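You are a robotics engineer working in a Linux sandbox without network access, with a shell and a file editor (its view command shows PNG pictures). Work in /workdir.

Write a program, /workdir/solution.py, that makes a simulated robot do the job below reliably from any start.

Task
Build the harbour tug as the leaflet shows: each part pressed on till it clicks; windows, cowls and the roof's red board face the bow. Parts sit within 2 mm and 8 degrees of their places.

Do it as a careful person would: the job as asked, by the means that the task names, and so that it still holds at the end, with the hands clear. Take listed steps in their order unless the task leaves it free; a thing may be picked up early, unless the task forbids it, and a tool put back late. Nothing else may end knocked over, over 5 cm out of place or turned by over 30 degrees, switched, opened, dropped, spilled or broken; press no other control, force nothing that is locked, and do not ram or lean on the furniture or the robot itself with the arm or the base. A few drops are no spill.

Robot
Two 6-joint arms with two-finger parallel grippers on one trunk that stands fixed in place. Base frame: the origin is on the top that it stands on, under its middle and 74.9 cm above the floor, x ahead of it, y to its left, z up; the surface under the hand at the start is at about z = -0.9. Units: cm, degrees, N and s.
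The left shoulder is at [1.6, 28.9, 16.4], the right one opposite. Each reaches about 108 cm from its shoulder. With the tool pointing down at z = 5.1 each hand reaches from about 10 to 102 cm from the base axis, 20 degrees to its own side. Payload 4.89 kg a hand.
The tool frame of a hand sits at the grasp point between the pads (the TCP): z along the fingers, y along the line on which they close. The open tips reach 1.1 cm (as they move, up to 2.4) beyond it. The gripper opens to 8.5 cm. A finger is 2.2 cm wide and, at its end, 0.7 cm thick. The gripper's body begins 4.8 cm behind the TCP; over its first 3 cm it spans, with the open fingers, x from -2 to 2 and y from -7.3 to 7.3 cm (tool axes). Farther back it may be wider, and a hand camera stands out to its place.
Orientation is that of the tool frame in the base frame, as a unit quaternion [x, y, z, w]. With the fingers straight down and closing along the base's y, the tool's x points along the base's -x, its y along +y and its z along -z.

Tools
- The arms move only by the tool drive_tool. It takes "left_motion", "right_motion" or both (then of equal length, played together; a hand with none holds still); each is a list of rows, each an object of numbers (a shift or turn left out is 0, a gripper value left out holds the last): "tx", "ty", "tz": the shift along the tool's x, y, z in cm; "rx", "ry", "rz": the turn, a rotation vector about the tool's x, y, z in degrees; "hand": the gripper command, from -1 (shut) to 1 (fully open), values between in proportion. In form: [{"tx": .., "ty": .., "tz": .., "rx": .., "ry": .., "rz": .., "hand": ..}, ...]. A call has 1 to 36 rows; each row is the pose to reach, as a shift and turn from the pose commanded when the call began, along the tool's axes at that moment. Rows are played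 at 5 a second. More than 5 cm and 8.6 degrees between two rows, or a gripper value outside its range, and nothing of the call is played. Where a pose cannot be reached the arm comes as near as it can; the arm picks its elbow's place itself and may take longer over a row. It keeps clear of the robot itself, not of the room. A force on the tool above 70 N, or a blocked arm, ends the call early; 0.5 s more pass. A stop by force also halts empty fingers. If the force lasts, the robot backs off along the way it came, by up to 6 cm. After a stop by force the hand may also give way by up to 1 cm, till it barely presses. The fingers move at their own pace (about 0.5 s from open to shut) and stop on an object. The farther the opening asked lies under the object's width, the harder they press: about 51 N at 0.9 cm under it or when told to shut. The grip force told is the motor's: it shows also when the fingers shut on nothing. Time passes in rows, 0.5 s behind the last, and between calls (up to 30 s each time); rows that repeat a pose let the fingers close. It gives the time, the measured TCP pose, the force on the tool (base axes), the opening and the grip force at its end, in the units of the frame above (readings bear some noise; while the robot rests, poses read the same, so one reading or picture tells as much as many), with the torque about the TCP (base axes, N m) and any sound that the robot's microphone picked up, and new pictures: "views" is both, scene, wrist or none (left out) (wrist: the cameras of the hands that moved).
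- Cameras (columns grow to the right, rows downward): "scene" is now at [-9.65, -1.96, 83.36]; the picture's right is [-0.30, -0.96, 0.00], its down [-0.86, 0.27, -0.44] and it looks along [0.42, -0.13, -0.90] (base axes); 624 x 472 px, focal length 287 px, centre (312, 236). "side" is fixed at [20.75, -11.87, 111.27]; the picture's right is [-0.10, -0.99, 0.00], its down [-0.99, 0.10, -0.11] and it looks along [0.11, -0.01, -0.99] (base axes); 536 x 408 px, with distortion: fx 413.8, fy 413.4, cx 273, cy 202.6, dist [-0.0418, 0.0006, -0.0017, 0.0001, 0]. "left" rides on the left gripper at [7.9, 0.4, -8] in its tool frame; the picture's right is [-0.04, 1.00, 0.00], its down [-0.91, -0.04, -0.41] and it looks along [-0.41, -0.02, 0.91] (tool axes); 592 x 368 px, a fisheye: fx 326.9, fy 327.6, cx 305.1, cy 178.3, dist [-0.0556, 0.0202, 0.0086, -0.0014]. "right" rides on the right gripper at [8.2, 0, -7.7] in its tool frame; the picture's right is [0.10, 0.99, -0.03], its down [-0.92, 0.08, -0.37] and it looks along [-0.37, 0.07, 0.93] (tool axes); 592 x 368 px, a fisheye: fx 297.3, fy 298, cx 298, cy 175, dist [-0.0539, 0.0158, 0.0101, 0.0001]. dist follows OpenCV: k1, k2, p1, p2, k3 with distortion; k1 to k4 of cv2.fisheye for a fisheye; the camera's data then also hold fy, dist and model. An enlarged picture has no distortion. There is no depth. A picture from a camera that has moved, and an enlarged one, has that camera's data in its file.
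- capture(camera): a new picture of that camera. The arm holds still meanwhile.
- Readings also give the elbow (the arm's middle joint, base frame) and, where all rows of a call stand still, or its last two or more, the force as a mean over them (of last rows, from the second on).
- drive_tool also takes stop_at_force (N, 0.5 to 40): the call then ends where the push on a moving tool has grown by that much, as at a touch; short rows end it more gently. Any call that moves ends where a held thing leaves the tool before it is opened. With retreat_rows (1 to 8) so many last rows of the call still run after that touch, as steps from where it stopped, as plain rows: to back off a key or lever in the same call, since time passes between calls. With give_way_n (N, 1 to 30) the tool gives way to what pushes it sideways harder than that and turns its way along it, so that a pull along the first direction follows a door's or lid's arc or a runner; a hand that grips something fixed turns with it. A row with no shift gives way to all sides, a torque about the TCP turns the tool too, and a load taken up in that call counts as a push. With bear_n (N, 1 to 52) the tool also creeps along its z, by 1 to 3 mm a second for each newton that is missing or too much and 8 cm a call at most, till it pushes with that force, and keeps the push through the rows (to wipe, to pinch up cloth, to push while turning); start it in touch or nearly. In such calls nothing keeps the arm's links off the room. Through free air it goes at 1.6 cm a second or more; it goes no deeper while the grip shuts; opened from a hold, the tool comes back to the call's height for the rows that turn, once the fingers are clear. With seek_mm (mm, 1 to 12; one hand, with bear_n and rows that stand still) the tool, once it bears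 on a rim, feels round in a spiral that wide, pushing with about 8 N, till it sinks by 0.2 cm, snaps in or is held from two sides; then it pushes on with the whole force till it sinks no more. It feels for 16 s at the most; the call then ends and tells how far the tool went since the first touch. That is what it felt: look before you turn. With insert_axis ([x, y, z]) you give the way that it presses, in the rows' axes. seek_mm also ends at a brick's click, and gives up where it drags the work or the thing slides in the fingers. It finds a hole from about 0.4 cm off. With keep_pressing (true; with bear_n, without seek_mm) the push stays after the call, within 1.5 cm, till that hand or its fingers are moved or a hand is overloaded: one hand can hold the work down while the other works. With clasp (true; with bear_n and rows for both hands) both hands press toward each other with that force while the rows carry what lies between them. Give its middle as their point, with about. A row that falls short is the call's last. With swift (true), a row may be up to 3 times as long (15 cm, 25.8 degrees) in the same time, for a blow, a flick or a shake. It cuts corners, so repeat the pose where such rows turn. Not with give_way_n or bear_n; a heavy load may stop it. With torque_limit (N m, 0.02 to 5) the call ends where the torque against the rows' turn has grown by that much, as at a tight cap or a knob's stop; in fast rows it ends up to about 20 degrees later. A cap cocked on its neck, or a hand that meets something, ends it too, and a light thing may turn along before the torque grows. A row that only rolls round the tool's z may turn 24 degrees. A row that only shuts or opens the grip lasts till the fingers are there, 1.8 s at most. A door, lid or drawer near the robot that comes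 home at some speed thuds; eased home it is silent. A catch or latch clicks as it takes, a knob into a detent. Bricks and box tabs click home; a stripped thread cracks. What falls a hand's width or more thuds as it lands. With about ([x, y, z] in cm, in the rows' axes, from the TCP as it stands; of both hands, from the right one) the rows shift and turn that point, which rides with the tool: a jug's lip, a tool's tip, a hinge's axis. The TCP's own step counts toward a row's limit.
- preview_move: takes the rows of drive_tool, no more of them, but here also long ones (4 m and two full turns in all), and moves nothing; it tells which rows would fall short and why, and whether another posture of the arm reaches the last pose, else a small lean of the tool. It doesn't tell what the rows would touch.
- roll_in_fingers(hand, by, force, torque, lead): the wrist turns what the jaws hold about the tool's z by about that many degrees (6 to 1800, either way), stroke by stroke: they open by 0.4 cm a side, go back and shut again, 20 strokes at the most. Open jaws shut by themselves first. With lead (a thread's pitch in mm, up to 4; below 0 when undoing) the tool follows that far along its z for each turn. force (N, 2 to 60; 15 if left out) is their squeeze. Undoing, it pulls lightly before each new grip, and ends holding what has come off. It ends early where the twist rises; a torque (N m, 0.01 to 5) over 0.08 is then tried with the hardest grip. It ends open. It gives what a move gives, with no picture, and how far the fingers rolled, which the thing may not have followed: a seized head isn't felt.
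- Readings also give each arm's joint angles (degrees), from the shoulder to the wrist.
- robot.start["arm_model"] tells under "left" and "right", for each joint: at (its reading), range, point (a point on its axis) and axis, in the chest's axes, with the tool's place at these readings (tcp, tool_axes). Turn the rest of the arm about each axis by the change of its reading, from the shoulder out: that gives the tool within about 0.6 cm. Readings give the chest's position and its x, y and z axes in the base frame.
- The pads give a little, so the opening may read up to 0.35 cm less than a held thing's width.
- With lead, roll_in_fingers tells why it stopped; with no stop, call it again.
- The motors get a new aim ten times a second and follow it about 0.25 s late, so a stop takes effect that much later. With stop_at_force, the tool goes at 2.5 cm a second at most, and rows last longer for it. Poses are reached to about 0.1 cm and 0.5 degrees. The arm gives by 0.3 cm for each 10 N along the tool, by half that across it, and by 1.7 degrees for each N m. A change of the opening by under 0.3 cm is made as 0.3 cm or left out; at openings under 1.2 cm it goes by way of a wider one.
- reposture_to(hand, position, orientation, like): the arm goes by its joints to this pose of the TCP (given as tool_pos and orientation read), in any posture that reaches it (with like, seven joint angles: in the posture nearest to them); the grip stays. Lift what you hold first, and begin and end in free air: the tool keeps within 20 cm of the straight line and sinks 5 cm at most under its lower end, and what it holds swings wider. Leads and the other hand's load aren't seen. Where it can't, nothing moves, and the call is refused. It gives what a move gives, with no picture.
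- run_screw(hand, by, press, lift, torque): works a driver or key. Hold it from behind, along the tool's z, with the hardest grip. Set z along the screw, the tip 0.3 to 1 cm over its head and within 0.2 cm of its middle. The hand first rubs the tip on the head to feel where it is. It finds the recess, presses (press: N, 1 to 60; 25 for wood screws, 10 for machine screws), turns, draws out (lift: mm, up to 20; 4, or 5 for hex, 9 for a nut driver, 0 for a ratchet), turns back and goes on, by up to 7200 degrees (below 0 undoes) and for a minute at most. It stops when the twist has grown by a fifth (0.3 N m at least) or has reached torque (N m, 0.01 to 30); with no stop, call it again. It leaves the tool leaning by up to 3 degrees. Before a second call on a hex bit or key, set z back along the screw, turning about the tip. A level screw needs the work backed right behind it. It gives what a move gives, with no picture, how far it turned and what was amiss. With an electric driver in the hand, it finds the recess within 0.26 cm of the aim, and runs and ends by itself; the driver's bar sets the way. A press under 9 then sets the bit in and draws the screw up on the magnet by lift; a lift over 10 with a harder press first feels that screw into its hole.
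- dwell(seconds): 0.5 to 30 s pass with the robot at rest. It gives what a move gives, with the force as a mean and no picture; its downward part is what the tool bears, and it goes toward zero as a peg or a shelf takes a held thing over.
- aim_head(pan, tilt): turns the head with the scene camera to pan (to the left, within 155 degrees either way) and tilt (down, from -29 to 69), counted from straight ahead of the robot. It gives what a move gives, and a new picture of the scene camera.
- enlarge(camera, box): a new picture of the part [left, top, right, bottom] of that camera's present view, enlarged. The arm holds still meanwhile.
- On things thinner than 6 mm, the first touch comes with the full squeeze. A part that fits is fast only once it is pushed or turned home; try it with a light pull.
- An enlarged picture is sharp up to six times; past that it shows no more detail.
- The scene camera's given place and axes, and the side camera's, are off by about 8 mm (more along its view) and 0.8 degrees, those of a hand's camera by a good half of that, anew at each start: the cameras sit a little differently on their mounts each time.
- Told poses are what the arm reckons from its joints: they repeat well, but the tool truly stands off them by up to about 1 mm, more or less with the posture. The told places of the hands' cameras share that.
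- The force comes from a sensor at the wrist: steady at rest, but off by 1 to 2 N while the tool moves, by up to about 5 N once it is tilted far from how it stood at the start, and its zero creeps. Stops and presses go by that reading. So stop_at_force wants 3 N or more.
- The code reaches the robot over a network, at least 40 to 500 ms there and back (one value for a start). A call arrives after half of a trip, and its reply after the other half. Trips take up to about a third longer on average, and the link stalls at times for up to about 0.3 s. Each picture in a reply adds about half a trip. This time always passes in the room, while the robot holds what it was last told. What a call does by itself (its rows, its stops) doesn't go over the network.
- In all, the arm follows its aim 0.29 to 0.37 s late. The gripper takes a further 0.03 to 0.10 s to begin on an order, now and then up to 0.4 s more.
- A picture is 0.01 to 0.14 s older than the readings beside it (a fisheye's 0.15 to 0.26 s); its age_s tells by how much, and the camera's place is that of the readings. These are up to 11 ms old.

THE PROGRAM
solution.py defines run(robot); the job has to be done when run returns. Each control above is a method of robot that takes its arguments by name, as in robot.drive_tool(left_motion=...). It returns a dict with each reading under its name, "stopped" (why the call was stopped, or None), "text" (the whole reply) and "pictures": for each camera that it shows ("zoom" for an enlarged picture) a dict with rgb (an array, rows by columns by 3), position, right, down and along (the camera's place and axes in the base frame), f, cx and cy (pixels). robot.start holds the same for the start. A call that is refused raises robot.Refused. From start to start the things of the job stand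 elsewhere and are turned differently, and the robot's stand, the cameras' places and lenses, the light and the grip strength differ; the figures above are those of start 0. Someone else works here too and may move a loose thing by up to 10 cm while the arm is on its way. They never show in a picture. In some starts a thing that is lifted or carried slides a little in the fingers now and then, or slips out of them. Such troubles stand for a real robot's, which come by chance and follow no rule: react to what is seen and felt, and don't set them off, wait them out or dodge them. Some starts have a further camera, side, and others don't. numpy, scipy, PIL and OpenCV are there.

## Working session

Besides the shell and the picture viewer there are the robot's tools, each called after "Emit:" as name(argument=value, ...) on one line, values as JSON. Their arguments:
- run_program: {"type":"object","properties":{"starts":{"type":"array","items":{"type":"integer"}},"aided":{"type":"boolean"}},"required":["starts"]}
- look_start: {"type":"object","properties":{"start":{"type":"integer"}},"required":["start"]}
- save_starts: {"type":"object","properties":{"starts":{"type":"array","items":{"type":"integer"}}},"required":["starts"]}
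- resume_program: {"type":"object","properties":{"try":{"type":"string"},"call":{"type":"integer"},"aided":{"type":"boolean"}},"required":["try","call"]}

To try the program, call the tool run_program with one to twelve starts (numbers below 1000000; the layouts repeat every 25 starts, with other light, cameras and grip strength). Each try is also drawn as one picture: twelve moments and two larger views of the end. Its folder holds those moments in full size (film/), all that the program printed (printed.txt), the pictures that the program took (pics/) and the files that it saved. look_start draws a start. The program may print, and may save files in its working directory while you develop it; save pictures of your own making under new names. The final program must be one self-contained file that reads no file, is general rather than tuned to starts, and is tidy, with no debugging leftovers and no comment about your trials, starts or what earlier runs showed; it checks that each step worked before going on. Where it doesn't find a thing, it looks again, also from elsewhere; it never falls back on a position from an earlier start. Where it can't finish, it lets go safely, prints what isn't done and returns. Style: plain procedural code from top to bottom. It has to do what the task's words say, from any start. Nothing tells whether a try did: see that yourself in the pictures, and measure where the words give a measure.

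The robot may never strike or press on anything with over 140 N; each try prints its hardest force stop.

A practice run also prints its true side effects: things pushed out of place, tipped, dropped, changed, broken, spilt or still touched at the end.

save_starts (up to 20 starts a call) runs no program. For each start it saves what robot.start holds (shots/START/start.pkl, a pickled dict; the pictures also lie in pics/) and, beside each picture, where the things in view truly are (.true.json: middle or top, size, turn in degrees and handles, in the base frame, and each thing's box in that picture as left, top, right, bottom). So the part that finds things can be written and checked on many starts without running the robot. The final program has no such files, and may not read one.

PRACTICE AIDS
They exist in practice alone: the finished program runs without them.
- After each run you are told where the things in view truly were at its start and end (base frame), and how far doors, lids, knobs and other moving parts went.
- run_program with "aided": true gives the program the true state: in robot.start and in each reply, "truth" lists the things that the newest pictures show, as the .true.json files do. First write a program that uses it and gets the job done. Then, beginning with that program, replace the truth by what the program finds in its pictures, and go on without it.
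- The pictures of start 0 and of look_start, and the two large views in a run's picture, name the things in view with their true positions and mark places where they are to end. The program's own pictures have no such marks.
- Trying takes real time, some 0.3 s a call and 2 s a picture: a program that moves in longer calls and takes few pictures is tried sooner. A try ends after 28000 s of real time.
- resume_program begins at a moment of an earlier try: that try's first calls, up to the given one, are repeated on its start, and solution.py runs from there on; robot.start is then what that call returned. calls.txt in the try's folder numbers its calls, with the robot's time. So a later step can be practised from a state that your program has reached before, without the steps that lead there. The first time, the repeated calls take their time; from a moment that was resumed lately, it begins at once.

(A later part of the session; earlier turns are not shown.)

```bash
cd /workdir && ls && wc -l src/*.py && sed -n '/SEAT 10/,$p' runs/041_start164/out.txt | cut -c1-220 | head -80
```

```text
__pycache__
ba.py
ba2.py
base.py
bites.pkl
bites2.pkl
cases.json
cnt.py
d7.pkl
dev0.py
dev1.py
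dev2.py
dump.py
ed.py
ex.py
ex2.py
ex3.py
ex4.py
ex5.py
exbase.py
f.sh
fitkit.py
keep
kin.py
kit0.py
kitfit.pkl
lib.py
mk.sh
mkx.py
mock.py
ov.py
p0.txt
pics
pops.py
runs
shots
showlog.py
sm.py
solution.py
src
start0
t1.py
t10.py
t11.py
t12.py
t13.py
t14.py
t15.py
t16.py
t17.py
t18.py
t19.py
t2.py
t20.py
t21.py
t22.py
t23.py
t24.py
t25.py
t26.py
t27.py
t28.py
t29.py
t3.py
t30.py
t31.py
t32.py
t33.py
t34.py
t35.py
t36.py
t37.py
t38.py
t39.py
t4.py
t40.py
t41.py
t42.py
t43.py
t44.py
t45.py
t46.py
t47.py
t48.py
t49.py
t5.py
t50.py
t51.py
t52.py
t53.py
t54.py
t55.py
t6.py
t7.py
t8.py
t9.py
tints0.pkl
tints1.pkl
tints2.pkl
util.py
vw.py
x1.py
x2.py
x3.py
x4.py
x5.py
x6.py
x7.py
x8.py
x9.py
xs.py
    94 src/a_geom.py
    41 src/b_shapes.py
    88 src/c_kit.py
    54 src/d_model.py
   104 src/e_edges.py
   166 src/f_arm.py
    67 src/g_room.py
   230 src/h_move.py
   253 src/i_look.py
   169 src/j_colour.py
   250 src/k_find.py
   124 src/l_stock.py
   234 src/m_grasp.py
   436 src/n_work.py
  2310 total
=====SEAT 10 cowl call 530 cpu 165
 #531 1200.6 travel<look<inspect l 8 [16.96, 15.84, 11.65] F [1.5, 0.0, -0.6] w 8.52
photo 129 look<inspect<locate left [19.08 16.48 -0.17] [14.72 24.68 19.41] [ 42. -35. 153. 132.  93. -47.] cpu 166
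 #533 1203.9 travel<look<inspect l 9 [21.6, 12.05, 10.58] F [-1.1, 0.0, 1.7] w 8.52
photo 130 look<inspect<locate left [19.08 16.48 -0.17] [28.29 16.75 19.34] [ 39.  -3. 127. 103.  90. -84.] cpu 166
INSPECT cowl [19.08 16.48 -0.17] -> [('cowl', array([19.14, 16.48,  0.1 ]), np.float64(0.71), 0.83)]
PLAN fit none cowl [19.14 16.48  0.1 ] [0.04 1.   0.08]
PLAN detour cowl [19.14 16.48  0.1 ] up [0.04 1.   0.08] l 3/3 c4.6 play 1.2 slant 0.0 w 1.23 from [19.31 16.39  2.8 ] to [14.27 11.24  3.93]
 #535 1219.6 travel<take_hold<pick_up l 23 [20.28, 14.83, 11.89] F [-1.0, -0.8, -0.4] w 2.45
 #536 1223.9 travel<take_hold<pick_up l 17 [19.31, 16.37, 7.35] F [-0.1, -0.6, -0.1] w 2.45
photo 131 take_hold<pick_up<relay left [19.14 16.48  0.1 ] [23.58 10.26 16.76] [ 32. -23. 151. 130.  87. 152.] cpu 176
   fit take_hold part sup 0.68 d [ 0.05 -0.1   0.02] r [-0.2 -0.3  0.3]
 #538 1228.7 approach<take_hold<pick_up l 17 [19.39, 16.29, 2.85] F [-0.9, -0.2, 0.2] w 2.45
 #539 1230.1 take_hold<pick_up<relay l 2 [19.38, 16.22, 3.05] F [-2.1, 0.1, 6.2] w 0.0
 #540 1231.4 slide<let_go<take_hold l 4 [19.36, 16.27, 4.06] F [0.2, 0.1, -1.3] w 0.0 stopped in row 3 (left hand): the held thing left the tool; the commanded pose is now the measured one
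!! TROUBLE pick_up the fingers did not close on the cowl
 #542 1233.6 travel<travel<look l 5 [18.92, 16.23, 12.13] F [-0.2, -0.1, 0.3] w 0.0
 #543 1235.3 travel<look<inspect l 1 [18.93, 16.22, 12.12] F [-0.1, -0.1, 0.3] w 8.52
 #544 1236.6 travel<travel<look l 2 [18.97, 16.12, 12.12] F [-0.6, -0.4, 0.1] w 8.52
photo 132 look<inspect<locate left [19.17 16.36  0.12] [23.83  8.19 19.68] [ 39. -19. 138. 110.  94. 159.] cpu 176
 #546 1240.3 travel<look<inspect l 11 [14.97, 17.18, 11.41] F [1.8, 0.6, 0.9] w 8.52
photo 133 look<inspect<locate left [19.17 16.36  0.12] [ 7.74  9.63 17.23] [ 63. -25. 151. 132. 115. 119.] cpu 176
INSPECT cowl [19.17 16.36  0.12] -> [('cowl', array([19.38, 16.61, -0.03]), np.float64(0.83), 0.63)]
PLAN fit none cowl [19.38 16.61 -0.03] [0.05 1.   0.02]
PLAN detour none cowl [19.38 16.61 -0.03] [0.05 1.   0.02]
PLAN detour cowl [19.38 16.61 -0.03] up [0.05 1.   0.02] l 8/16 c4.4 play 1.8 slant 0.0 w 1.23 from [19.17 15.38  2.67] to [25.76 30.89  4.48]
 #548 1254.7 travel<take_hold<pick_up l 1 [14.98, 17.17, 11.4] F [1.8, 0.5, 0.8] w 3.05
 #549 1260.0 travel<travel<take_hold l 22 [19.12, 15.45, 7.12] F [-0.6, 0.2, 0.6] w 3.05
photo 134 take_hold<pick_up<relay left [19.38 16.61 -0.03] [17.86 22.23 16.91] [ 44. -15. 147. 131.  98. -44.] cpu 189
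   fit take_hold part sup 0.74 d [ 0.01 -0.    0.04] r [ 0.1 -0.4  0.5]
 #551 1264.9 approach<take_hold<pick_up l 17 [19.18, 15.33, 2.72] F [-0.4, -0.2, 0.6] w 3.05
 #552 1266.6 take_hold<pick_up<relay l 2 [19.23, 15.26, 2.97] F [-1.3, 0.2, 8.6] w 0.0
 #553 1268.3 slide<let_go<take_hold l 4 [19.2, 15.34, 4.09] F [-0.1, 0.1, -0.1] w 0.0
!! TROUBLE pick_up the fingers did not close on the cowl
 #554 1270.2 travel<travel<look l 5 [17.23, 15.91, 11.85] F [0.9, -0.1, -0.9] w 0.0
 #555 1271.7 travel<look<inspect l 1 [17.24, 15.9, 11.84] F [1.0, 0.0, -0.9] w 8.52
 #556 1273.0 travel<travel<look l 2 [17.24, 15.9, 11.84] F [1.0, 0.2, -1.0] w 8.52
photo 135 look<inspect<locate left [19.47 16.6   0.01] [14.94 24.7  19.6 ] [ 42. -35. 153. 132.  93. -47.] cpu 189
 #558 1276.9 travel<look<inspect l 12 [17.62, 9.9, 9.62] F [-0.7, 1.0, 2.8] w 8.52
photo 136 look<inspect<locate left [19.47 16.6   0.01] [24.31  8.78 19.55] [ 59.   4. 123. 103. 106. -91.] cpu 189
INSPECT cowl [19.47 16.6   0.01] -> [('cowl', array([20.3 , 16.82,  0.06]), np.float64(0.75), 0.76)]
PLAN fit none cowl [20.3  16.82  0.06] [0.05 1.   0.04]
PLAN detour none cowl [20.3  16.82  0.06] [0.05 1.   0.04]
PLAN detour cowl [20.3  16.82  0.06] up [0.05 1.   0.04] l 8/6 c5.2 play 1.8 slant 0.0 w 1.23 from [19.23 15.19  2.59] to [14.36 12.74  3.93]
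 #560 1300.6 travel<take_hold<pick_up l 13 [19.19, 15.15, 7.18] F [0.6, -0.4, -0.3] w 3.0
photo 137 take_hold<pick_up<relay left [20.3  16.82  0.06] [20.83 22.76 16.29] [ 40. -20. 152. 140.  94. -73.] cpu 209
   fit take_hold part sup 0.80 d [0.01 0.04 0.03] r [-0.4  0.1  0.1]
 #562 1305.5 approach<take_hold<pick_up l 17 [19.24, 15.22, 2.58] F [0.0, 0.2, 0.0] w 3.0
 #563 1307.0 take_hold<pick_up<relay l 2 [19.27, 15.16, 3.01] F [-3.6, -0.3, 14.0] w 0.0
 #564 1308.6 slide<let_go<take_hold l 4 [19.23, 15.29, 3.95] F [0.6, 0.2, -1.0] w 0.0
!! TROUBLE pick_up the fingers did not close on the cowl
 #566 1311.0 travel<travel<look l 6 [18.27, 16.15, 11.9] F [0.7, 0.4, -0.9] w 0.0
 #567 1312.7 travel<look<inspect l 1 [18.28, 16.14, 11.89] F [0.7, 0.6, -0.9] w 8.52
 #568 1314.1 travel<travel<look l 2 [18.27, 16.02, 11.92] F [0.5, 0.5, -0.9] w 8.52
photo 138 look<inspect<locate left [20.43 16.81  0.11] [15.93 24.85 19.67] [ 40. -34. 153. 132.  93. -49.] cpu 209
 #570 1317.9 travel<look<inspect l 12 [18.44, 10.09, 9.81] F [-0.7, 0.6, 2.9] w 8.52
photo 139 look<inspect<locate left [20.43 16.81  0.11] [25.18  8.9  19.65] [ 57.   4. 123. 102. 106. -92.] cpu 210
INSPECT cowl [20.43 16.81  0.11] -> [('cowl', array([20.26, 17.05,  0.07]), np.float64(0.73), 0.78)]
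PLAN fit none cowl [20.26 17.05  0.07] [0.   1.   0.06]
PLAN detour none cowl [20.26 17.05  0.07] [0.   1.   0.06]
PLAN detour cowl [20.26 17.05  0.07] up [0.   1.   0.06] l 2/11v c4.8 play 1.8 slant 0.0 w 1.23 from [19.33 15.08  2.99] to [17.21 10.95  3.53]
 #572 1338.4 travel<take_hold<pick_up l 1 [18.44, 10.09, 9.81] F [-0.6, 0.7, 2.9] w 3.0
 #573 1343.5 travel<travel<take_hold l 21 [19.19, 13.98, 8.22] F [-0.6, -0.1, 1.0] w 3.0
 #574 1346.6 travel<travel<take_hold l 11 [19.38, 15.09, 7.51] F [-0.3, 0.0, -0.5] w 3.0
photo 140 take_hold<pick_up<relay left [20.26 17.05  0.07] [16.35  8.19 16.85] [ 36. -20. 149. 131.  88. 101.] cpu 228
   fit take_hold part sup 0.72 d [-0.   -0.02 -0.01] r [-0.4 -0.  -0.2]
 #576 1351.5 approach<take_hold<pick_up l 17 [19.31, 15.06, 3.04] F [-0.4, -0.4, 0.1] w 3.0
 #577 1353.2 take_hold<pick_up<relay l 2 [19.31, 15.06, 3.07] F [-0.2, -0.8, 1.2] w 0.0
 #578 1354.3 slide<let_go<take_hold l 3 [19.25, 15.08, 4.13] F [-0.3, -0.1, -0.1] w 0.0 stopped in row 3 (left hand): the held thing left the tool; the commanded pose is now the measured one
!! TROUBLE pick_up the fingers did not close on the cowl
 #579 1356.2 travel<travel<look l 5 [18.21, 19.03, 11.71] F [0.6, -0.4, -0.2] w 0.0
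 #580 1357.8 travel<look<inspect l 1 [18.22, 19.03, 11.71] F [0.3, -0.4, -0.1] w 8.52
 #581 1359.2 travel<travel<look l 2 [18.21, 19.02, 11.71] F [0.4, -0.2, -0.3] w 8.52
photo 141 look<inspect<locate left [20.26 17.02  0.05] [12.21 12.28 19.61] [ 40. -37. 153. 127.  98.  97.] cpu 229
 #583 1363.0 travel<look<inspect l 12 [22.34, 21.25, 11.06] F [-1.8, -0.7, -1.0] w 8.52
photo 142 look<inspect<locate left [20.26 17.02  0.05] [29.43 16.84 19.64] [  4. -28. 145. 100.  76. 125.] cpu 229
INSPECT cowl [20.26 17.02  0.05] -> [('cowl', array([20.31, 17.06,  0.06]), np.float64(0.76), 0.72)]
PLAN fit none cowl [20.31 17.06  0.06] [-0.02  1.    0.07]
PLAN detour none cowl [20.31 17.06  0.06] [-0.02  1.    0.07]
PLAN detour cowl [20.31 17.06  0.06] up [-0.02  1.    0.07] l 17/18v c6.3 play 1.8 slant 0.0 w 1.23 from [18.9  14.74  2.48] to [11.51 11.23  3.35]
```

```bash
cd /workdir && cat src/m_grasp.py
```

```text
# ---------------------------------------------------------------- choosing grasps
# A grasp is the tool's pose in the part's frame.

HOVER, RELEASE_PLAY, DEAD_END = 4.5, .6, 30


def grip_faces(model, count, axis):
    """Per width at which the jaws can close along an axis, the points at which they touch the part."""
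    faces = {}
    for number in np.argsort(-model.bounds[:count, 1, axis]):
        (colour, corners), planes = model.solids[number], np.split(model.planes, model.first_plane[1:])[number]
        corners = corners[corners[:, axis] > corners[:, axis].max() - .005]
        low, high = corners.min(0), corners.max(0)
        points = np.array(list(product(*(np.linspace(a, b, int(min((b - a) / .07, 24)) + 1) for a, b in zip(low, high)))))
        points = points[(points @ planes[:, :3].T + planes[:, 3]).max(1) < .008]
        opposite = (points * (1 - 2 * np.eye(3)[axis])) @ model.planes[:, :3].T + model.planes[:, 3]
        is_backed = colour != 'peg' and (np.maximum.reduceat(opposite, model.first_plane, axis=1).min(1) < .05).all()
        span = high[axis] * (1 if axis == 2 else 2)
        if (is_backed or axis == 2) and np.ptp(points, axis=0).max() > .3 and .54 < span < 6.6:
            width = next((w for w in faces if w - span < .12), span)
            faces[width] = np.vstack([faces.get(width, points[:0]), points])
    return faces


@lru_cache(maxsize=1)
def grasps_for(kind):
    """All grasps that hold a part well, with their widths, their costs, and how far the open hand has to draw back."""
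    model, found = world.kit[kind], []
    for axis in (1, 0, 2) if KIT[kind][2] else (1, 2):
        for (width, contact), pitch in product(grip_faces(model, len(KIT[kind][0]), axis).items(), np.arange(0, 360, 7.5)):
            frame = (turn(Z, 90), np.eye(4), shift(width / 2 * Z) @ turn(X, 90))[axis] @ turn(Y, pitch)
            (u, _, v), (su, sy, sv) = carry(inv(frame), contact).T, carry(inv(frame), model.skin).T
            sides = (u.max() + u.min()) / 2 + np.linspace(-1, 1, 15) * (np.ptp(u) / 2 + .8)
            tips = np.arange(v.min() + .3, v.max() + 1.6, .08)
            aside, behind = np.abs(u - sides[:, None]), tips[:, None] - v
            hold = 0
            for margin in (.45, .05, .22):
                across, along = aside < PAD_HALF - margin, (behind > margin) & (behind < PAD_LENGTH - 1)
                n, mu, mv, square = ((across * w) @ along.T for w in (1., u, v, u * u + v * v))
                mu, mv, square = np.array([mu, mv, square]) / np.maximum(n, 1)
                hold += (n > 1) * (.3 + np.sqrt(np.clip(square - mu * mu - mv * mv, 0, .5))) / 3
            aside, behind, wide = np.abs(su - sides[:, None]), tips[:, None] - sv, np.abs(sy) > width / 2 + .05
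            blocked = sum(np.float32((aside < a) & which) @ np.float32(behind > b).T for a, b, which in
                          ((PAD_HALF + .12, -.12, wide), (2.3, PAD_LENGTH - .4, wide), (2.6, 6.6, True), (11, 9, True)))
            i, j = np.nonzero((n > 2) & (blocked == 0))
            G = frame @ shift(np.c_[sides[i], 0 * i, tips[j] - tip_reach(width)])
            lever = apart(carry(frame, np.c_[mu[i, j], 0 * i, mv[i, j]]), 0)
            cost = -3 * hold[i, j] + .3 * lever + .25 * np.abs(mu[i, j] - sides[i]) + .03 * (tips[j] - v.min())
            cost += .03 * width + 2 * (width < 1.12) + 2 * (axis == 2) + 3 * (width > 3) * (hold[i, j] < .5)
            depth = np.minimum(tips[j] - sv.min(), HOVER) + .7
            found += [(G @ turn(Z, flip), np.full(len(G), width), cost, depth) for flip in (0, 180)]
    return Record(**dict(zip(('pose', 'width', 'cost', 'depth'), map(np.concatenate, zip(*found)))))


def like_poses(kind, T):
    """The poses in which a part looks and fits just as it does in this one."""
    symmetry = KIT[kind][2]
    if symmetry:
        return T @ turn(Z, np.arange(0, 360, 360 / symmetry))
    rolls = np.arange(0, 360, 15) if abs(T[2, 2]) > .85 else np.array([0, -10, 10, -22, 22])
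    return T @ turn(Z, np.degrees(np.arctan2(T[2, 1], T[2, 0])) + rolls)


def tip_drop(up, width):
    """How far the lowest corner of the fingers lies under the grasp point; up is given in the tool's axes."""
    return PAD_HALF * np.abs(up[..., 0]) + (width / 2 + .78) * np.abs(up[..., 1]) - tip_reach(width) * up[..., 2]


def lean_costs(kind, places, floors):
    """For each place and each grasp, the cost of the hand's lean; endless where it would go through the floor."""
    grasps = grasps_for(kind)
    up = np.einsum('vi,nij->vnj', np.float32(places[:, 2]), np.float32(grasps.pose))
    clear = (up[..., 3] - tip_drop(up, np.float32(grasps.width)) > np.reshape(floors, (-1, 1)) + .07) & (up[..., 2] < -.15)
    clear &= up[..., 3] + 10.4 * up[..., 0] - 7 * up[..., 2] > world.board[2, 3]
    return np.where(clear, 2 * np.square(1 + up[..., 2]) + .8 * np.abs(up[..., 0]) + 2 * np.abs(up[..., 1]), np.inf)


def backed(T, slant, distance):
    """A tool pose drawn back: straight up without slant, along the tool with a slant of 1."""
    return shift(np.asarray(distance)[..., None] * unit((1 - slant) * Z - slant * T[..., :3, 2])) @ T


def stance_costs(hand, kind, places, grasps, play, slants, fixed):
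    """The cost of holding a part at each place with the grasp given for it, coming and going at the given slants."""
    T = places @ grasps.pose
    widths, depths = np.broadcast_to(grasps.width, len(T)), np.broadcast_to(grasps.depth, len(T))
    q = joints_for(hand, T)
    limits = np.minimum(q - JOINT_RANGE[:, 0], JOINT_RANGE[:, 1] - q).min(1)
    costs = np.maximum(1 - limits / 15, 0) + ((q[:, 4] - 90) / 75) ** 4 + np.maximum(1 - q[:, 2] / 50, 0)
    costs += sum(1.5 * np.exp(-np.square((T - U) / (.5, .5, .5, 3)).sum((1, 2))) for other, U in world.tried if other == hand)
    costs = np.where(limits > 2, costs, np.inf)
    ways = [T] + [backed(T, slant, share * (depths if slant else HOVER)) for share in (1, .3) for slant in slants]
    room = .7 if places[0, 2, 3] > world.hull[2, 3] - .5 else .35
    for width, way in product(np.unique(widths), ways):
        k = np.flatnonzero((widths == width) & np.isfinite(costs))
        if len(k):
            along = joints_for(hand, way[k])
            load = np.concatenate([finger_boxes(width, width + play), grown(PALM, .3)])
            gaps = clearance(hand, along, load, fixed, room)
            own = box_gaps(inv(places[k]) @ way[k], finger_boxes(width + play, width + play), part_boxes(kind), .1)
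            free = (gaps > .06) & (own > .05) & (np.abs(along - q[k]).max(1) < 30)
            costs[k] += np.where(free, 2 * np.square(room - gaps), np.inf)
    return costs


def try_stances(hand, kind, places, costs, play, slants, fixed, count):
    """Adds the stance's cost to a choice of the cheaper pairs of place and grasp, and rules out all the others."""
    place, grasp = np.nonzero(np.isfinite(costs))
    rank = np.argsort(np.argsort(costs[place, grasp]))
    k = np.argsort((rank + 30) * RANDOM.random(len(rank)))[:4 * count]
    tried = np.full_like(costs, np.inf)
    if len(k):
        k = k[np.isfinite(joints_for(hand, places[place[k]] @ grasps_for(kind).pose[grasp[k]])[:, 0])][:count]
    if len(k):
        place, grasp = place[k], grasp[k]
        chosen = Record(**{name: values[grasp] for name, values in vars(grasps_for(kind)).items()})
        tried[place, grasp] = costs[place, grasp] + stance_costs(hand, kind, places[place], chosen, play, slants, fixed)
    return tried


def plan_transfer(part, targets, floor, target_costs=0, askew=False):
    """The best way to take a loose part to one of the target poses in one grasp, if there is any.

    With askew, the jaws need not be square to the part, and turn it as they close.
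    """
    kind, grasps, fixed = part.kind, grasps_for(part.kind), obstacles(part)
    sources = like_poses(kind, part.pose)[:1 if KIT[kind][2] else None]
    rounds = (1.2, 0, 600), (.55, 0, 2000), (.55, .75, 2000)
    if askew:
        leans = [turn(turn(Z, bearing)[:3, 0], 13) for bearing in range(0, 360, 60)] + [np.eye(4)]
        skews = np.concatenate(turn(Z, [[0], [-20], [20]]) @ np.array(leans))
        sources = shift(part.middle) @ skews @ shift(-part.middle) @ sources[0]
        rounds = (1.8, 0, 2500), (1.8, .75, 2500)
    taking = lean_costs(kind, sources, carry(part.pose, world.kit[kind].corners)[:, 2].min())
    putting = lean_costs(kind, targets, floor) + np.float32(np.reshape(target_costs, (-1, 1)))
    least = putting.min(0)
    taking += grasps.cost + least
    putting -= np.where(np.isfinite(least), least, 0)
    for play, slant, count in rounds:
        plans = []
        for hand in SIDE:
            take = try_stances(hand, kind, sources, taking, play, [slant], fixed, count)
            put = try_stances(hand, kind, targets, putting + take.min(0), RELEASE_PLAY, [0, 1], fixed, count)
            target, k = np.unravel_index(put.argmin(), put.shape)
            if np.isfinite(put.min()):
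                plans.append(Record(hand=hand, source=sources[take[:, k].argmin()], target=targets[target], play=play,
                                    slant=slant, grasp=grasps.pose[k], width=grasps.width[k], depth=grasps.depth[k],
                                    cost=put.min() + .03 * max(5 - SIDE[hand] * part.middle[1], 0)))
        if plans:
            return min(plans, key=lambda plan: plan.cost)
    return None


def seat_poses(seat):
    return like_poses(seat.kind, world.hull @ seat.pose)


def plan_fitting(part, seat):
    """The way to take a part straight to its seat, unless it is much better to lay it down elsewhere first."""
    plan = plan_transfer(part, seat_poses(seat), (world.hull @ seat.pose)[2, 3])
    detour = plan and plan.cost > 4 and plan_detour(part, seat, False)
    return None if detour and detour.cost < plan.cost - 3 else plan


def plan_hold(part):
    """The best way to grasp a part where it stands, coming along the fingers."""
    grasps, sources, plans = grasps_for(part.kind), like_poses(part.kind, part.pose), []
    taking = lean_costs(part.kind, sources, part.pose[2, 3]) + grasps.cost
    for hand in SIDE:
        costs = try_stances(hand, part.kind, sources, taking, RELEASE_PLAY, [1], obstacles(part), 4000)
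        source, k = np.unravel_index(costs.argmin(), costs.shape)
        plans.append(Record(hand=hand, source=sources[source], play=RELEASE_PLAY, slant=1,
                            grasp=grasps.pose[k], width=grasps.width[k], depth=grasps.depth[k], cost=costs.min()))
    if all(np.isinf(plan.cost) for plan in plans):
        raise NoWay(f'the {part.kind} cannot be grasped')
    return min(plans, key=lambda plan: plan.cost)


def free_spots(kind, near, without):
    """Level places with room around them, the best first."""
    spots = carry(world.bench, np.array(list(product(range(-16, 20, 2), range(-40, 41, 2), [0.]))))
    ring = carry(turn(Z, np.arange(0, 360, 45)), (world.kit[kind].radius + 1) * X[None])
    floors = floor_height((spots + ring).reshape(-1, 3)).reshape(8, -1)
    spots[:, 2] = floors[0]
    fixed = obstacles(without)
    fixed = fixed[(carry(fixed, CORNERS)[..., 2].max(1) > carry(world.board, CORNERS)[:, 2].max() + .05)]
    room = point_gaps(spots + .5 * Z, np.concatenate([fixed, PLATES, TRUNK])).min(1) - world.kit[kind].radius
    merit = np.where((np.ptp(floors, axis=0) < .01) & (room > 1), np.minimum(room, 7) - .05 * apart(spots, near), -np.inf)
    best = []
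    while len(best) < 4 and np.isfinite(merit.max()):
        best.append(spots[merit.argmax()])
        merit[apart(spots, best[-1]) < 12] = -np.inf
    return best


def onward_costs(part, places, floor, seat):
    """For each place, the cost of taking the part from there to its seat."""
    kind, fixed, targets = part.kind, obstacles(part), seat_poses(seat)
    taking = lean_costs(kind, places[:1], floor) + grasps_for(kind).cost
    putting = lean_costs(kind, targets, (world.hull @ seat.pose)[2, 3]) + np.float32(taking)
    costs = []
    for hand in SIDE:
        put = try_stances(hand, kind, targets, putting, RELEASE_PLAY, [0, 1], fixed, 300).min(0)
        costs.append(try_stances(hand, kind, places, np.tile(put, (len(places), 1)), 1.2, [0], fixed, 300).min(1))
    return np.min(costs, axis=0)


def plan_detour(part, seat, askew):
    """A way to lay a part down elsewhere, so that it can be grasped anew for its seat."""
    model, plans, yaws = world.kit[part.kind], [], turn(Z, np.arange(0, 360, 45))
    rests = [like_poses(part.kind, rest)[0] for rest in model.rests if rest[2, 2] > -.5]
    bottom = np.r_[part.middle[:2], carry(part.pose, model.corners)[:, 2].min()]
    rests.append(shift(Z - bottom) @ like_poses(part.kind, part.pose)[0])
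    doubts = .5 * spot(np.array(rests), model.middle)[:, 2:]
    doubts[-1] += 3
    for point in free_spots(part.kind, part.middle, part):
        places = shift(point) @ yaws @ np.array(rests)[:, None]
        costs = np.minimum([onward_costs(part, turns, point[2], seat) for turns in places], DEAD_END) + doubts
        plans += filter(None, [plan_transfer(part, shift(.15 * Z) @ np.concatenate(places), point[2], costs, askew)])
        if plans and plans[-1].cost < DEAD_END / 2:
            break
    return min(plans, key=lambda plan: plan.cost, default=None)


def list_seats():
    """The leaflet's places in the hull's frame, in the order of building."""
    seats, bases = [], {'hull': None}
    for kind, base, offset in sum(LEAFLET, []):
        under = bases[base].pose if bases[base] else np.eye(4)
        seats.append(Record(kind=kind, pose=under @ shift(np.multiply(offset, world.scale)), base=bases[base], filled=False))
        bases[kind] = seats[-1]
    return seats
```

```bash
cd /workdir && cat src/n_work.py
```

```text
# ---------------------------------------------------------------- handling the parts

ON_PEG = .38
PRESS_FORCES = (15, 20, 25, 30, 35, 41, 51)
PRESS_ASIDE = {'deckhouse': -1.18, 'cowl': -.9}
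PROBES = np.array(list(product(np.linspace(-.5, .5, 41), np.linspace(-.35, .35, 29), [0])))


def approach(hand, goal, slow):
    """Moves straight to a pose, the last stretch slowly, and tells whether nothing was touched on the way."""
    way = tool(hand)[:3, 3] - goal[:3, 3]
    near = shift(min(slow, norm(way)) * unit(way)) @ goal
    return drive(hand, [*line(tool(hand), near, .45), *line(near, goal, .12), goal], stop_at_force=4)


def bear_down(hand, newtons, anchor):
    """Pushes straight down with a force. Under load the arm gives outward; this keeps the tool over an anchor pose."""
    outward = unit((anchor[:3, 3] - (BASE_X, SIDE[hand] * BASE_Y, 0)) * (1, 1, 0))
    give = .0052 * spot(turn(Z, SIDE[hand] * 16), outward)
    for _ in range(3):
        back = .7 * (anchor - tool(hand))[:3, 3] * (1, 1, 0) - give * (newtons - force(hand)[2])
        drive(hand, shift(np.outer((.5, 1, 1), back)) @ tool(hand), bear_n=float(np.clip(newtons, 1, 52)),
              insert_axis=(-tool(hand)[2, :3]).tolist())
        if force(hand)[2] > .85 * newtons - 1.5:
            break


def sight_boat(view, cover):
    """The hull's pose as a close picture shows it, and the support for it."""
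    return fit_edges(world.peg_model, world.hull, [view], (.12, .12, .04, 1e-4, 1e-4, .003), (.35, .13),
                     hand_cover(view) + cover + [(world.body_model, world.hull)])


def loose_part(kind, T):
    return Record(kind=kind, pose=T, middle=spot(T, world.kit[kind].middle), belief=1, merit=0, checked=False)


def let_go(slant=1):
    """Opens the fingers a little, unless they are empty, and draws back. The part is then loose where it was held."""
    held, T = world.held, tool(world.held.hand)
    part = loose_part(held.kind, T @ held.pose)
    world.held = None
    world.loose.append(part)
    if opening(held.hand) > EMPTY:
        drive(held.hand, [T], min(max(held.width, opening(held.hand)), opening(held.hand) + .2) + RELEASE_PLAY)
    slide(held.hand, backed(T, slant, held.depth), .6)
    return part


def take_hold(part, plan):
    """Takes a last look at a part from just above, and grasps it. Gives the tool's pose there, and that from which it came."""
    hand, model = plan.hand, world.kit[part.kind]
    height = plan.depth if plan.slant else HOVER
    use(hand)
    travel(hand, joints_for(hand, backed(plan.source @ plan.grasp, plan.slant, height)), plan.width + plan.play)
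    view = photograph(hand, part.middle, model.radius + 1)
    seen, support = fit_edges(model, part.pose, [view], (.15, .15, .04, .01, .01, .03), (.4, .2, .12),
                              hand_cover(view) + boat_cover() + box_cover(PLATES))
    if 0 < support < .42 or apart(spot(seen, model.middle), part.middle) > .6:
        raise Trouble(f'the {part.kind} is no longer where it was')
    goal = seen @ inv(part.pose) @ plan.source @ plan.grasp
    has_touched = not approach(hand, goal, .8)
    if not is_at(hand, goal, .27):
        slide(hand, backed(goal, plan.slant, height))
        raise Trouble(f'something is in the way of grasping the {part.kind}')
    if has_touched:
        slide(hand, shift(.1 * Z) @ tool(hand))
    drive(hand, [tool(hand)] * 2, 0)
    off = (inv(tool(hand)) @ goal)[:3, 3] * (1, 0, 1)
    world.held = Record(hand=hand, kind=part.kind, pose=shift(off) @ inv(plan.grasp), width=plan.width,
                        depth=plan.depth, taken_at=goal)
    forget(part)
    if not EMPTY < opening(hand) < plan.width + .9:
        let_go(plan.slant)
        raise Trouble(f'the fingers did not close on the {part.kind}')
    return goal, backed(goal, plan.slant, height)


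def pick_up(part, plan, is_seated=False):
    """Grasps a part and lifts it; off its seat, only with a light pull."""
    hand = plan.hand
    world.tried += [(hand, plan.source @ plan.grasp), (hand, plan.target @ plan.grasp)]
    goal, above = take_hold(part, plan)
    if is_seated and not any(slide(hand, shift(Z) @ goal, .08, stop_at_force=3) for _ in range(2)):
        slide(hand, goal, .1)
        let_go()
        raise Fast(f'the {part.kind} holds on its peg')
    if not slide(hand, above, .6):
        raise Trouble(f'the {part.kind} could not be lifted')


def carry_to(places):
    """Takes the held part to just above that one of the places where it can best be let go, and gives that place."""
    held = world.held
    grasp = Record(pose=inv(held.pose), width=held.width, depth=held.depth)
    costs = stance_costs(held.hand, held.kind, shift(.15 * Z) @ places, grasp, RELEASE_PLAY, [0, 1], obstacles())
    if not np.isfinite(costs.min()):
        raise NoWay(f'the {held.kind} cannot be set down there as it is held')
    place = places[costs.argmin()]
    travel(held.hand, joints_for(held.hand, shift(HOVER * Z) @ place @ grasp.pose))
    return place


def lay_down(place):
    """Lowers the held part until something touches, and lets it go."""
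    hand, goal = world.held.hand, place @ inv(world.held.pose)
    travel(hand, joints_for(hand, shift(HOVER * Z) @ goal))
    corners = carry(place, world.kit[world.held.kind].corners)
    drop = (corners[:, 2] - floor_height(corners)).min()
    approach(hand, shift(-(drop + .2) * Z) @ goal, 1.2)
    slide(hand, shift(.08 * Z) @ tool(hand))
    let_go()


def check_grip(view):
    """Corrects where the held part is believed to sit between the fingers."""
    held, model = world.held, world.kit[world.held.kind]
    own = Record(**{**vars(view), 'pose': inv(view.tool) @ view.pose})
    fingers = box_cover(finger_boxes(view.opening, view.opening))
    kept, support = fit_edges(model, held.pose, [own], (.05, .02, .05, .01, .02, .01), (.2, .1), fingers)
    slid, slid_support = fit_edges(model, held.pose, [own], (.4, .02, .4, .01, .15, .01), (.9, .5, .2, .1), fingers)
    if abs(opening(held.hand) + .1 - held.width) > .25 or max(support, slid_support) < .4:
        raise Trouble(f'the {held.kind} does not sit well between the fingers')
    if slid_support > max(support + .15, .55):
        held.pose = slid
    else:
        middle = spot(held.pose, model.middle)
        across = unit(np.cross(Y, middle - own.pose[:3, 3]))
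        held.pose = shift(across * (across @ (spot(kept, model.middle) - middle))) @ held.pose


def aim_at(seat, home):
    """Takes the held part over its seat, looks at both, and gives the pose in which the part is home."""
    hand, radius, has_tracked = world.held.hand, max(world.kit[seat.kind].radius + 3, 7), False
    travel(hand, joints_for(hand, shift(HOVER * Z) @ home @ inv(world.held.pose)))
    for _ in range(4):
        view = photograph(hand, home[:3, 3] + (HOVER / 2 + .5) * Z, radius)
        check_grip(view)
        if is_at(hand, shift(HOVER * Z) @ home @ inv(world.held.pose), .6):
            hull, support = sight_boat(view, [])
            seen = hull @ inv(world.hull) @ home
            is_near = norm((seen - home)[:3, 3]) < .3
            if support > .45 and is_near or has_tracked:
                return seen if support > .6 and is_near else home
            track_hull(hand)
            has_tracked = True
        home = carry_to(seat_poses(seat))
    raise Trouble(f'the {seat.kind} keeps sliding between the fingers')


def touch_down(hand, goal, start):
    """Lowers the held part from a height over its goal till it bears, and gives the tool's place there."""
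    over = [shift(height * Z) @ goal for height in np.arange(PEG + .35, start + .01, .45)[::-1]]
    lift = shift(max(over[0][2, 3] - tool(hand)[2, 3], 0) * Z) @ tool(hand)
    if drive(hand, [lift, lift, *over, over[-1]], stop_at_force=8):
        unloaded = force(hand)[2]
        if not drive(hand, shift(np.outer(np.arange(PEG + .35, -.4, -.1), Z)) @ goal, stop_at_force=4):
            bear_down(hand, unloaded + 5, tool(hand))
        place = tool(hand)[:3, 3]
        if force(hand)[2] > unloaded + 2.5:
            bear_down(hand, unloaded + 1.5, tool(hand))
        if place[2] > goal[2, 3] - .3:
            return place
    slide(hand, shift(HOVER * Z) @ goal, .6)
    raise Trouble(f'the peg for the {world.held.kind} is not where it seemed to be')


def next_probe(offsets, misses):
    """The offset that most likely finds the peg, given the misses so far. A lower miss was on the peg's chamfer."""
    odds = 1 / (1 + np.square(PROBES / (.2, .14, 1)).sum(1)) ** 3
    top = np.median(misses[:, 2].tolist() + [PEG + .06])
    for miss in misses:
        near = np.exp(-(apart(offsets, miss) / .11) ** 4)
        odds *= 1.02 - near if miss[2] > top - .06 else .04 + np.exp(-np.square(apart(offsets, miss) / .05 - 2))
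    return offsets[((cdist(offsets, offsets) < .06) @ odds).argmax()]


def set_on_peg(home):
    """Lowers the held part onto its peg. Where it lands on top of the peg, it is lifted and tried a little to the side."""
    hand, goal, tries = world.held.hand, home @ inv(world.held.pose), np.zeros((0, 3))
    closing = unit(goal[:3, 1] * (1, 1, 0))
    offsets = PROBES @ np.array([np.cross(closing, Z), closing, Z])
    while len(tries) < 22:
        place = touch_down(hand, shift(next_probe(offsets, tries)) @ goal, PEG + .35 if len(tries) else HOVER)
        tries = np.vstack([tries, place - goal[:3, 3]])
        lowest = tries[tries[:, 2].argmin()]
        if lowest[2] < max(ON_PEG, min(tries[:, 2].max() - .28, PEG)):
            if lowest[2] < tries[-1, 2]:
                touch_down(hand, shift(lowest * (1, 1, 0)) @ goal, PEG + .35)
            return
    slide(hand, shift(HOVER * Z) @ goal, .6)
    raise Trouble(f'the {world.held.kind} did not go on its peg')


def hover_to_press(seat, first_hand, part):
    """Brings the shut finger tips over the part on a seat. Gives the hand, and its pose when they touch the part at home."""
    model, aside = world.kit[seat.kind], PRESS_ASIDE.get(seat.kind, 0) * world.scale * X
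    top = aside + model.skin[np.abs(model.skin - aside)[:, :2].max(1) < 1, 2].max() * Z
    step = 180 if seat.kind in PRESS_ASIDE else 90 if KIT[seat.kind][2] else 30
    T = world.hull @ seat.pose @ shift(top + tip_reach(0) * Z) @ turn(Z, np.arange(0, 360, step)) @ DOWN
    load, fixed, stances = hand_boxes(0, 0), np.concatenate([obstacles(part), world.hull @ seat.pose @ part_boxes(seat.kind)]), []
    for hand in SIDE:
        gaps = np.min([clearance(hand, joints_for(hand, shift(up * Z) @ T), load, fixed, .4) for up in (.4, 2.5, HOVER)], 0)
        costs = np.abs(joints_for(hand, T) - joints(hand)).max(1) / 100 - 10 * gaps + 2 * (hand != first_hand)
        stances += [(cost, hand, U) for cost, U in zip(costs[gaps > .1], T[gaps > .1])]
    if not stances:
        raise NoWay(f'the {seat.kind} cannot be reached from above')
    _, hand, T = min(stances, key=lambda stance: stance[0])
    use(hand)
    travel(hand, joints_for(hand, shift(3 * Z) @ T), 0)
    return hand, T


def push_till_click(hand, limit):
    """Pushes down harder and harder, up to a limit, till a click is heard. Gives the last force."""
    anchor, clicks = tool(hand), world.clicks
    for newtons in PRESS_FORCES:
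        bear_down(hand, newtons, anchor)
        if world.clicks > clicks or newtons >= limit:
            break
    bear_down(hand, 4, anchor)
    return newtons


def press_home(seat, hand, limit, part=None):
    """Feels whether a part stands on its peg and, if so, presses on it. Gives its height over the seat after that."""
    model = world.kit[seat.kind]
    for has_tracked in (False, True):
        hand, T = hover_to_press(seat, hand, part)
        standing = shift(.15 * Z) @ world.hull @ seat.pose
        view = photograph(hand, spot(standing, model.middle), model.radius + 3)
        hull, support = sight_boat(view, [] if seat.filled else [(model, standing)])
        moved = (hull @ inv(world.hull) @ standing - standing)[:3, 3] * (1, 1, 0)
        if support > .5 and norm(moved) < .15 or has_tracked:
            break
        track_hull(hand)
    if not approach(hand, shift(-.45 * Z) @ T, 1.4):
        bear_down(hand, 4, tool(hand))
        if tool(hand)[2, 3] - T[2, 3] < ON_PEG + .08:
            seat.newtons = push_till_click(hand, limit)
    height = tool(hand)[2, 3] - T[2, 3]
    slide(hand, shift(HOVER * Z) @ T)
    return height


def push_in_grip(seat, limit):
    """Grasps a fitted part and pushes it down."""
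    part, clicks, seat.filled = loose_part(seat.kind, world.hull @ seat.pose), world.clicks, False
    world.loose.append(part)
    try:
        plan = plan_hold(part)
        take_hold(part, plan)
        if world.clicks == clicks:
            push_till_click(plan.hand, limit)
        part = let_go()
    finally:
        forget(part)
        seat.filled = True


def push_again(seat, hand, limit):
    """Pushes on a fitted part itself, since a push through the parts on top of it seldom makes it click."""
    try:
        seat.filled = bool(abs(press_home(seat, hand, limit)) < .35)
    except NoWay:
        push_in_grip(seat, limit)
    model_boat()


def clicks_owed():
    """How many more clicks it takes for all the fitted parts to be fast."""
    return world.pops + sum(seat.filled for seat in world.seats) - world.clicks


def mend(latest, hand):
    """After a fitted part was heard to come loose, pushes on one part after the other till it clicks.

    A push on the latest part can lever loose those under it, so they come first. Each gets about the force that it
    took before; if that does not do, all the force. A part that is gone from its seat has to be fitted anew.
    """
    stack, clicks = [latest], world.clicks
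    while stack[0].base:
        stack.insert(0, stack[0].base)
    others = [seat for seat in world.seats if seat.filled and all(seat is not other for other in stack)]
    for extra, seat in product((5, 50), stack + sorted(others, key=lambda seat: norm(seat.pose - latest.pose))):
        try:
            push_again(seat, hand, seat.newtons + extra)
        except Trouble as trouble:
            print(f'Going on: {trouble}.')
        if world.clicks > clicks or not seat.filled:
            return
    world.missing_clicks += clicks_owed()
    world.clicks += clicks_owed()


def recover():
    """After a mishap, looks for what was dropped, or lays down what is still held."""
    held, dropped, world.dropped = world.held, world.dropped, None
    if dropped:
        T, world.hints = tool(dropped.hand), []
        slide(dropped.hand, shift(2 * Z) @ T)
        scan(T[:3, 3] * (1, 1, 0))
    if not held:
        return
    model, source = world.kit[held.kind], held.taken_at @ held.pose
    base = np.r_[spot(source, model.middle)[:2], carry(source, model.corners)[:, 2].min() - 1]
    places = [shift(point) @ turn(Z, yaw) @ shift(-base) @ source
              for point in free_spots(held.kind, base, None) for yaw in range(0, 360, 30)]
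    lay_down(carry_to(np.array(places)))


def relay(part, seat):
    """Lays a part down in a better place and way. If need be, the arm beside it makes room for the other one."""
    near = nearer_hand(part.middle)
    plan = plan_detour(part, seat, False) or plan_detour(part, seat, True)
    is_cramped = not plan
    if is_cramped:
        park(near, part.middle)
        plan = plan_detour(part, seat, False) or plan_detour(part, seat, True)
    if plan:
        pick_up(part, plan)
        lay_down(plan.target)
    if is_cramped:
        park(near)
    if not plan:
        world.daring += .7
        raise (Trouble if world.daring < 2.5 else GiveUp)(f'there is no way to grasp the {seat.kind}')


def fill(seat):
    """Fits a part to a seat. One that cannot be taken there in one grasp is first laid down in a better way."""
    presses, clicks, is_in_doubt = 0, world.clicks, False
    world.tried, world.daring = [], 0
    for _ in range(24):
        try:
            recover()
            if is_in_doubt:
                scan(spot(world.hull, seat.pose[:3, 3]))
            part, is_in_doubt = locate(seat), False
            hand, is_seated = nearer_hand(part.middle), is_on_seat(part, seat)
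            if presses > 1 or not is_seated:
                plan, presses = plan_fitting(part, seat), 0
                if not plan:
                    relay(part, seat)
                    continue
                pick_up(part, plan, is_seated)
                clicks = world.clicks
                set_on_peg(aim_at(seat, plan.target))
                part, hand = let_go(), plan.hand
            presses += 1
            height = press_home(seat, hand, 0 if world.clicks > clicks else PRESS_FORCES[-1], part)
            if abs(height) > .35 or world.clicks <= clicks:
                raise Trouble(f'the {seat.kind} has not clicked home')
            forget(part)
            seat.filled = True
            model_boat()
            return hand
        except Fast:
            world.clicks = max(world.clicks, clicks + 1)
        except Trouble as trouble:
            print(f'Trying again: {trouble}.')
            is_in_doubt = world.held is not None
    raise GiveUp(f'the {seat.kind} could not be fitted')


# ---------------------------------------------------------------- the job

def persist(step, *arguments):
    """Takes a step, and again if it goes wrong."""
    for _ in range(2):
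        try:
            return step(*arguments)
        except Trouble as trouble:
            print(f'Trying again: {trouble}.')
    return step(*arguments)


def start_up(robot):
    """Finds the hull, from it the bench, and the true places of the cameras. Till then, the arms keep well away from all."""
    vars(world).update(robot=robot, reading=robot.start, rest={}, trail={hand: [] for hand in SIDE}, daring=0, lenience=1,
                       held=None, dropped=None, loose=[], hints=[], seats=[], clicks=0, pops=0, missing_clicks=0,
                       grey={}, tints=dict(TINTS), scale=.98, hull=shift((32, 0, 4)) @ turn(Z, -90))
    world.mount = {hand: inv(tool(hand)) @ camera_pose(robot.start['pictures'][hand]) for hand in SIDE}
    world.mount_error = {hand: np.eye(4) for hand in SIDE}
    world.room = {'bench': shift((30, 0, 4)) @ bench_boxes(12), 'clutter': box([(0, -70, -2)], [(70, 70, 9)]),
                  'leaflet': leaflet_boxes(np.array([49., 40, 0]), np.array([49., -42, 0]))}
    model_boat()
    draw_back()
    world.hull = persist(find_hull, 'left')
    place_bench()
    for hand in SIDE:
        persist(park, hand)
    persist(calibrate)
    place_bench()
    build_kit()
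    world.seats = list_seats()


def place_bench():
    """Lays out the room around the hull, with ample space for the things that are not yet mapped."""
    bench = world.bench = shift(world.hull[:3, 3]) @ turn(Z, np.degrees(np.arctan(world.hull[1, 1] / world.hull[0, 1])))
    world.room.update(bench=bench @ bench_boxes(0), clutter=bench @ box([(-30, 42, -5)], [(40, 80, 4)]),
                      leaflet=bench @ leaflet_boxes(np.array([20., 28, -5]), np.array([20., -29, -5])))


def build():
    """Fills the seats in the leaflet's order, and sees to it after each that all the parts are still fast."""
    for _ in range(2 * len(world.seats)):
        seat = next((seat for seat in world.seats if not seat.filled), None)
        if not seat:
            return
        hand = fill(seat)
        for _ in range(6):
            if clicks_owed() > 0:
                mend(seat, hand)
    raise GiveUp('the parts keep coming off')


def run(robot):
    """Builds the tug, and ends with both hands empty and clear of it."""
    try:
        start_up(robot)
        persist(survey, 0)
        build()
        if world.missing_clicks + clicks_owed() > 0:
            print('Not finished: all parts are on, but one that came loose has not clicked home again.')
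        else:
            print('The tug is built.')
    except (GiveUp, Trouble, robot.Refused) as reason:
        missing = [seat.kind for seat in world.seats if not seat.filled]
        print(f'Not finished: {reason}. Not fitted: {", ".join(missing) or "all parts"}.')
    for step in [recover], [use, 'left'], [use, 'right']:
        try:
            persist(*step)
        except (Trouble, robot.Refused) as reason:
            print(f'The hands could not be cleared: {reason}.')
```

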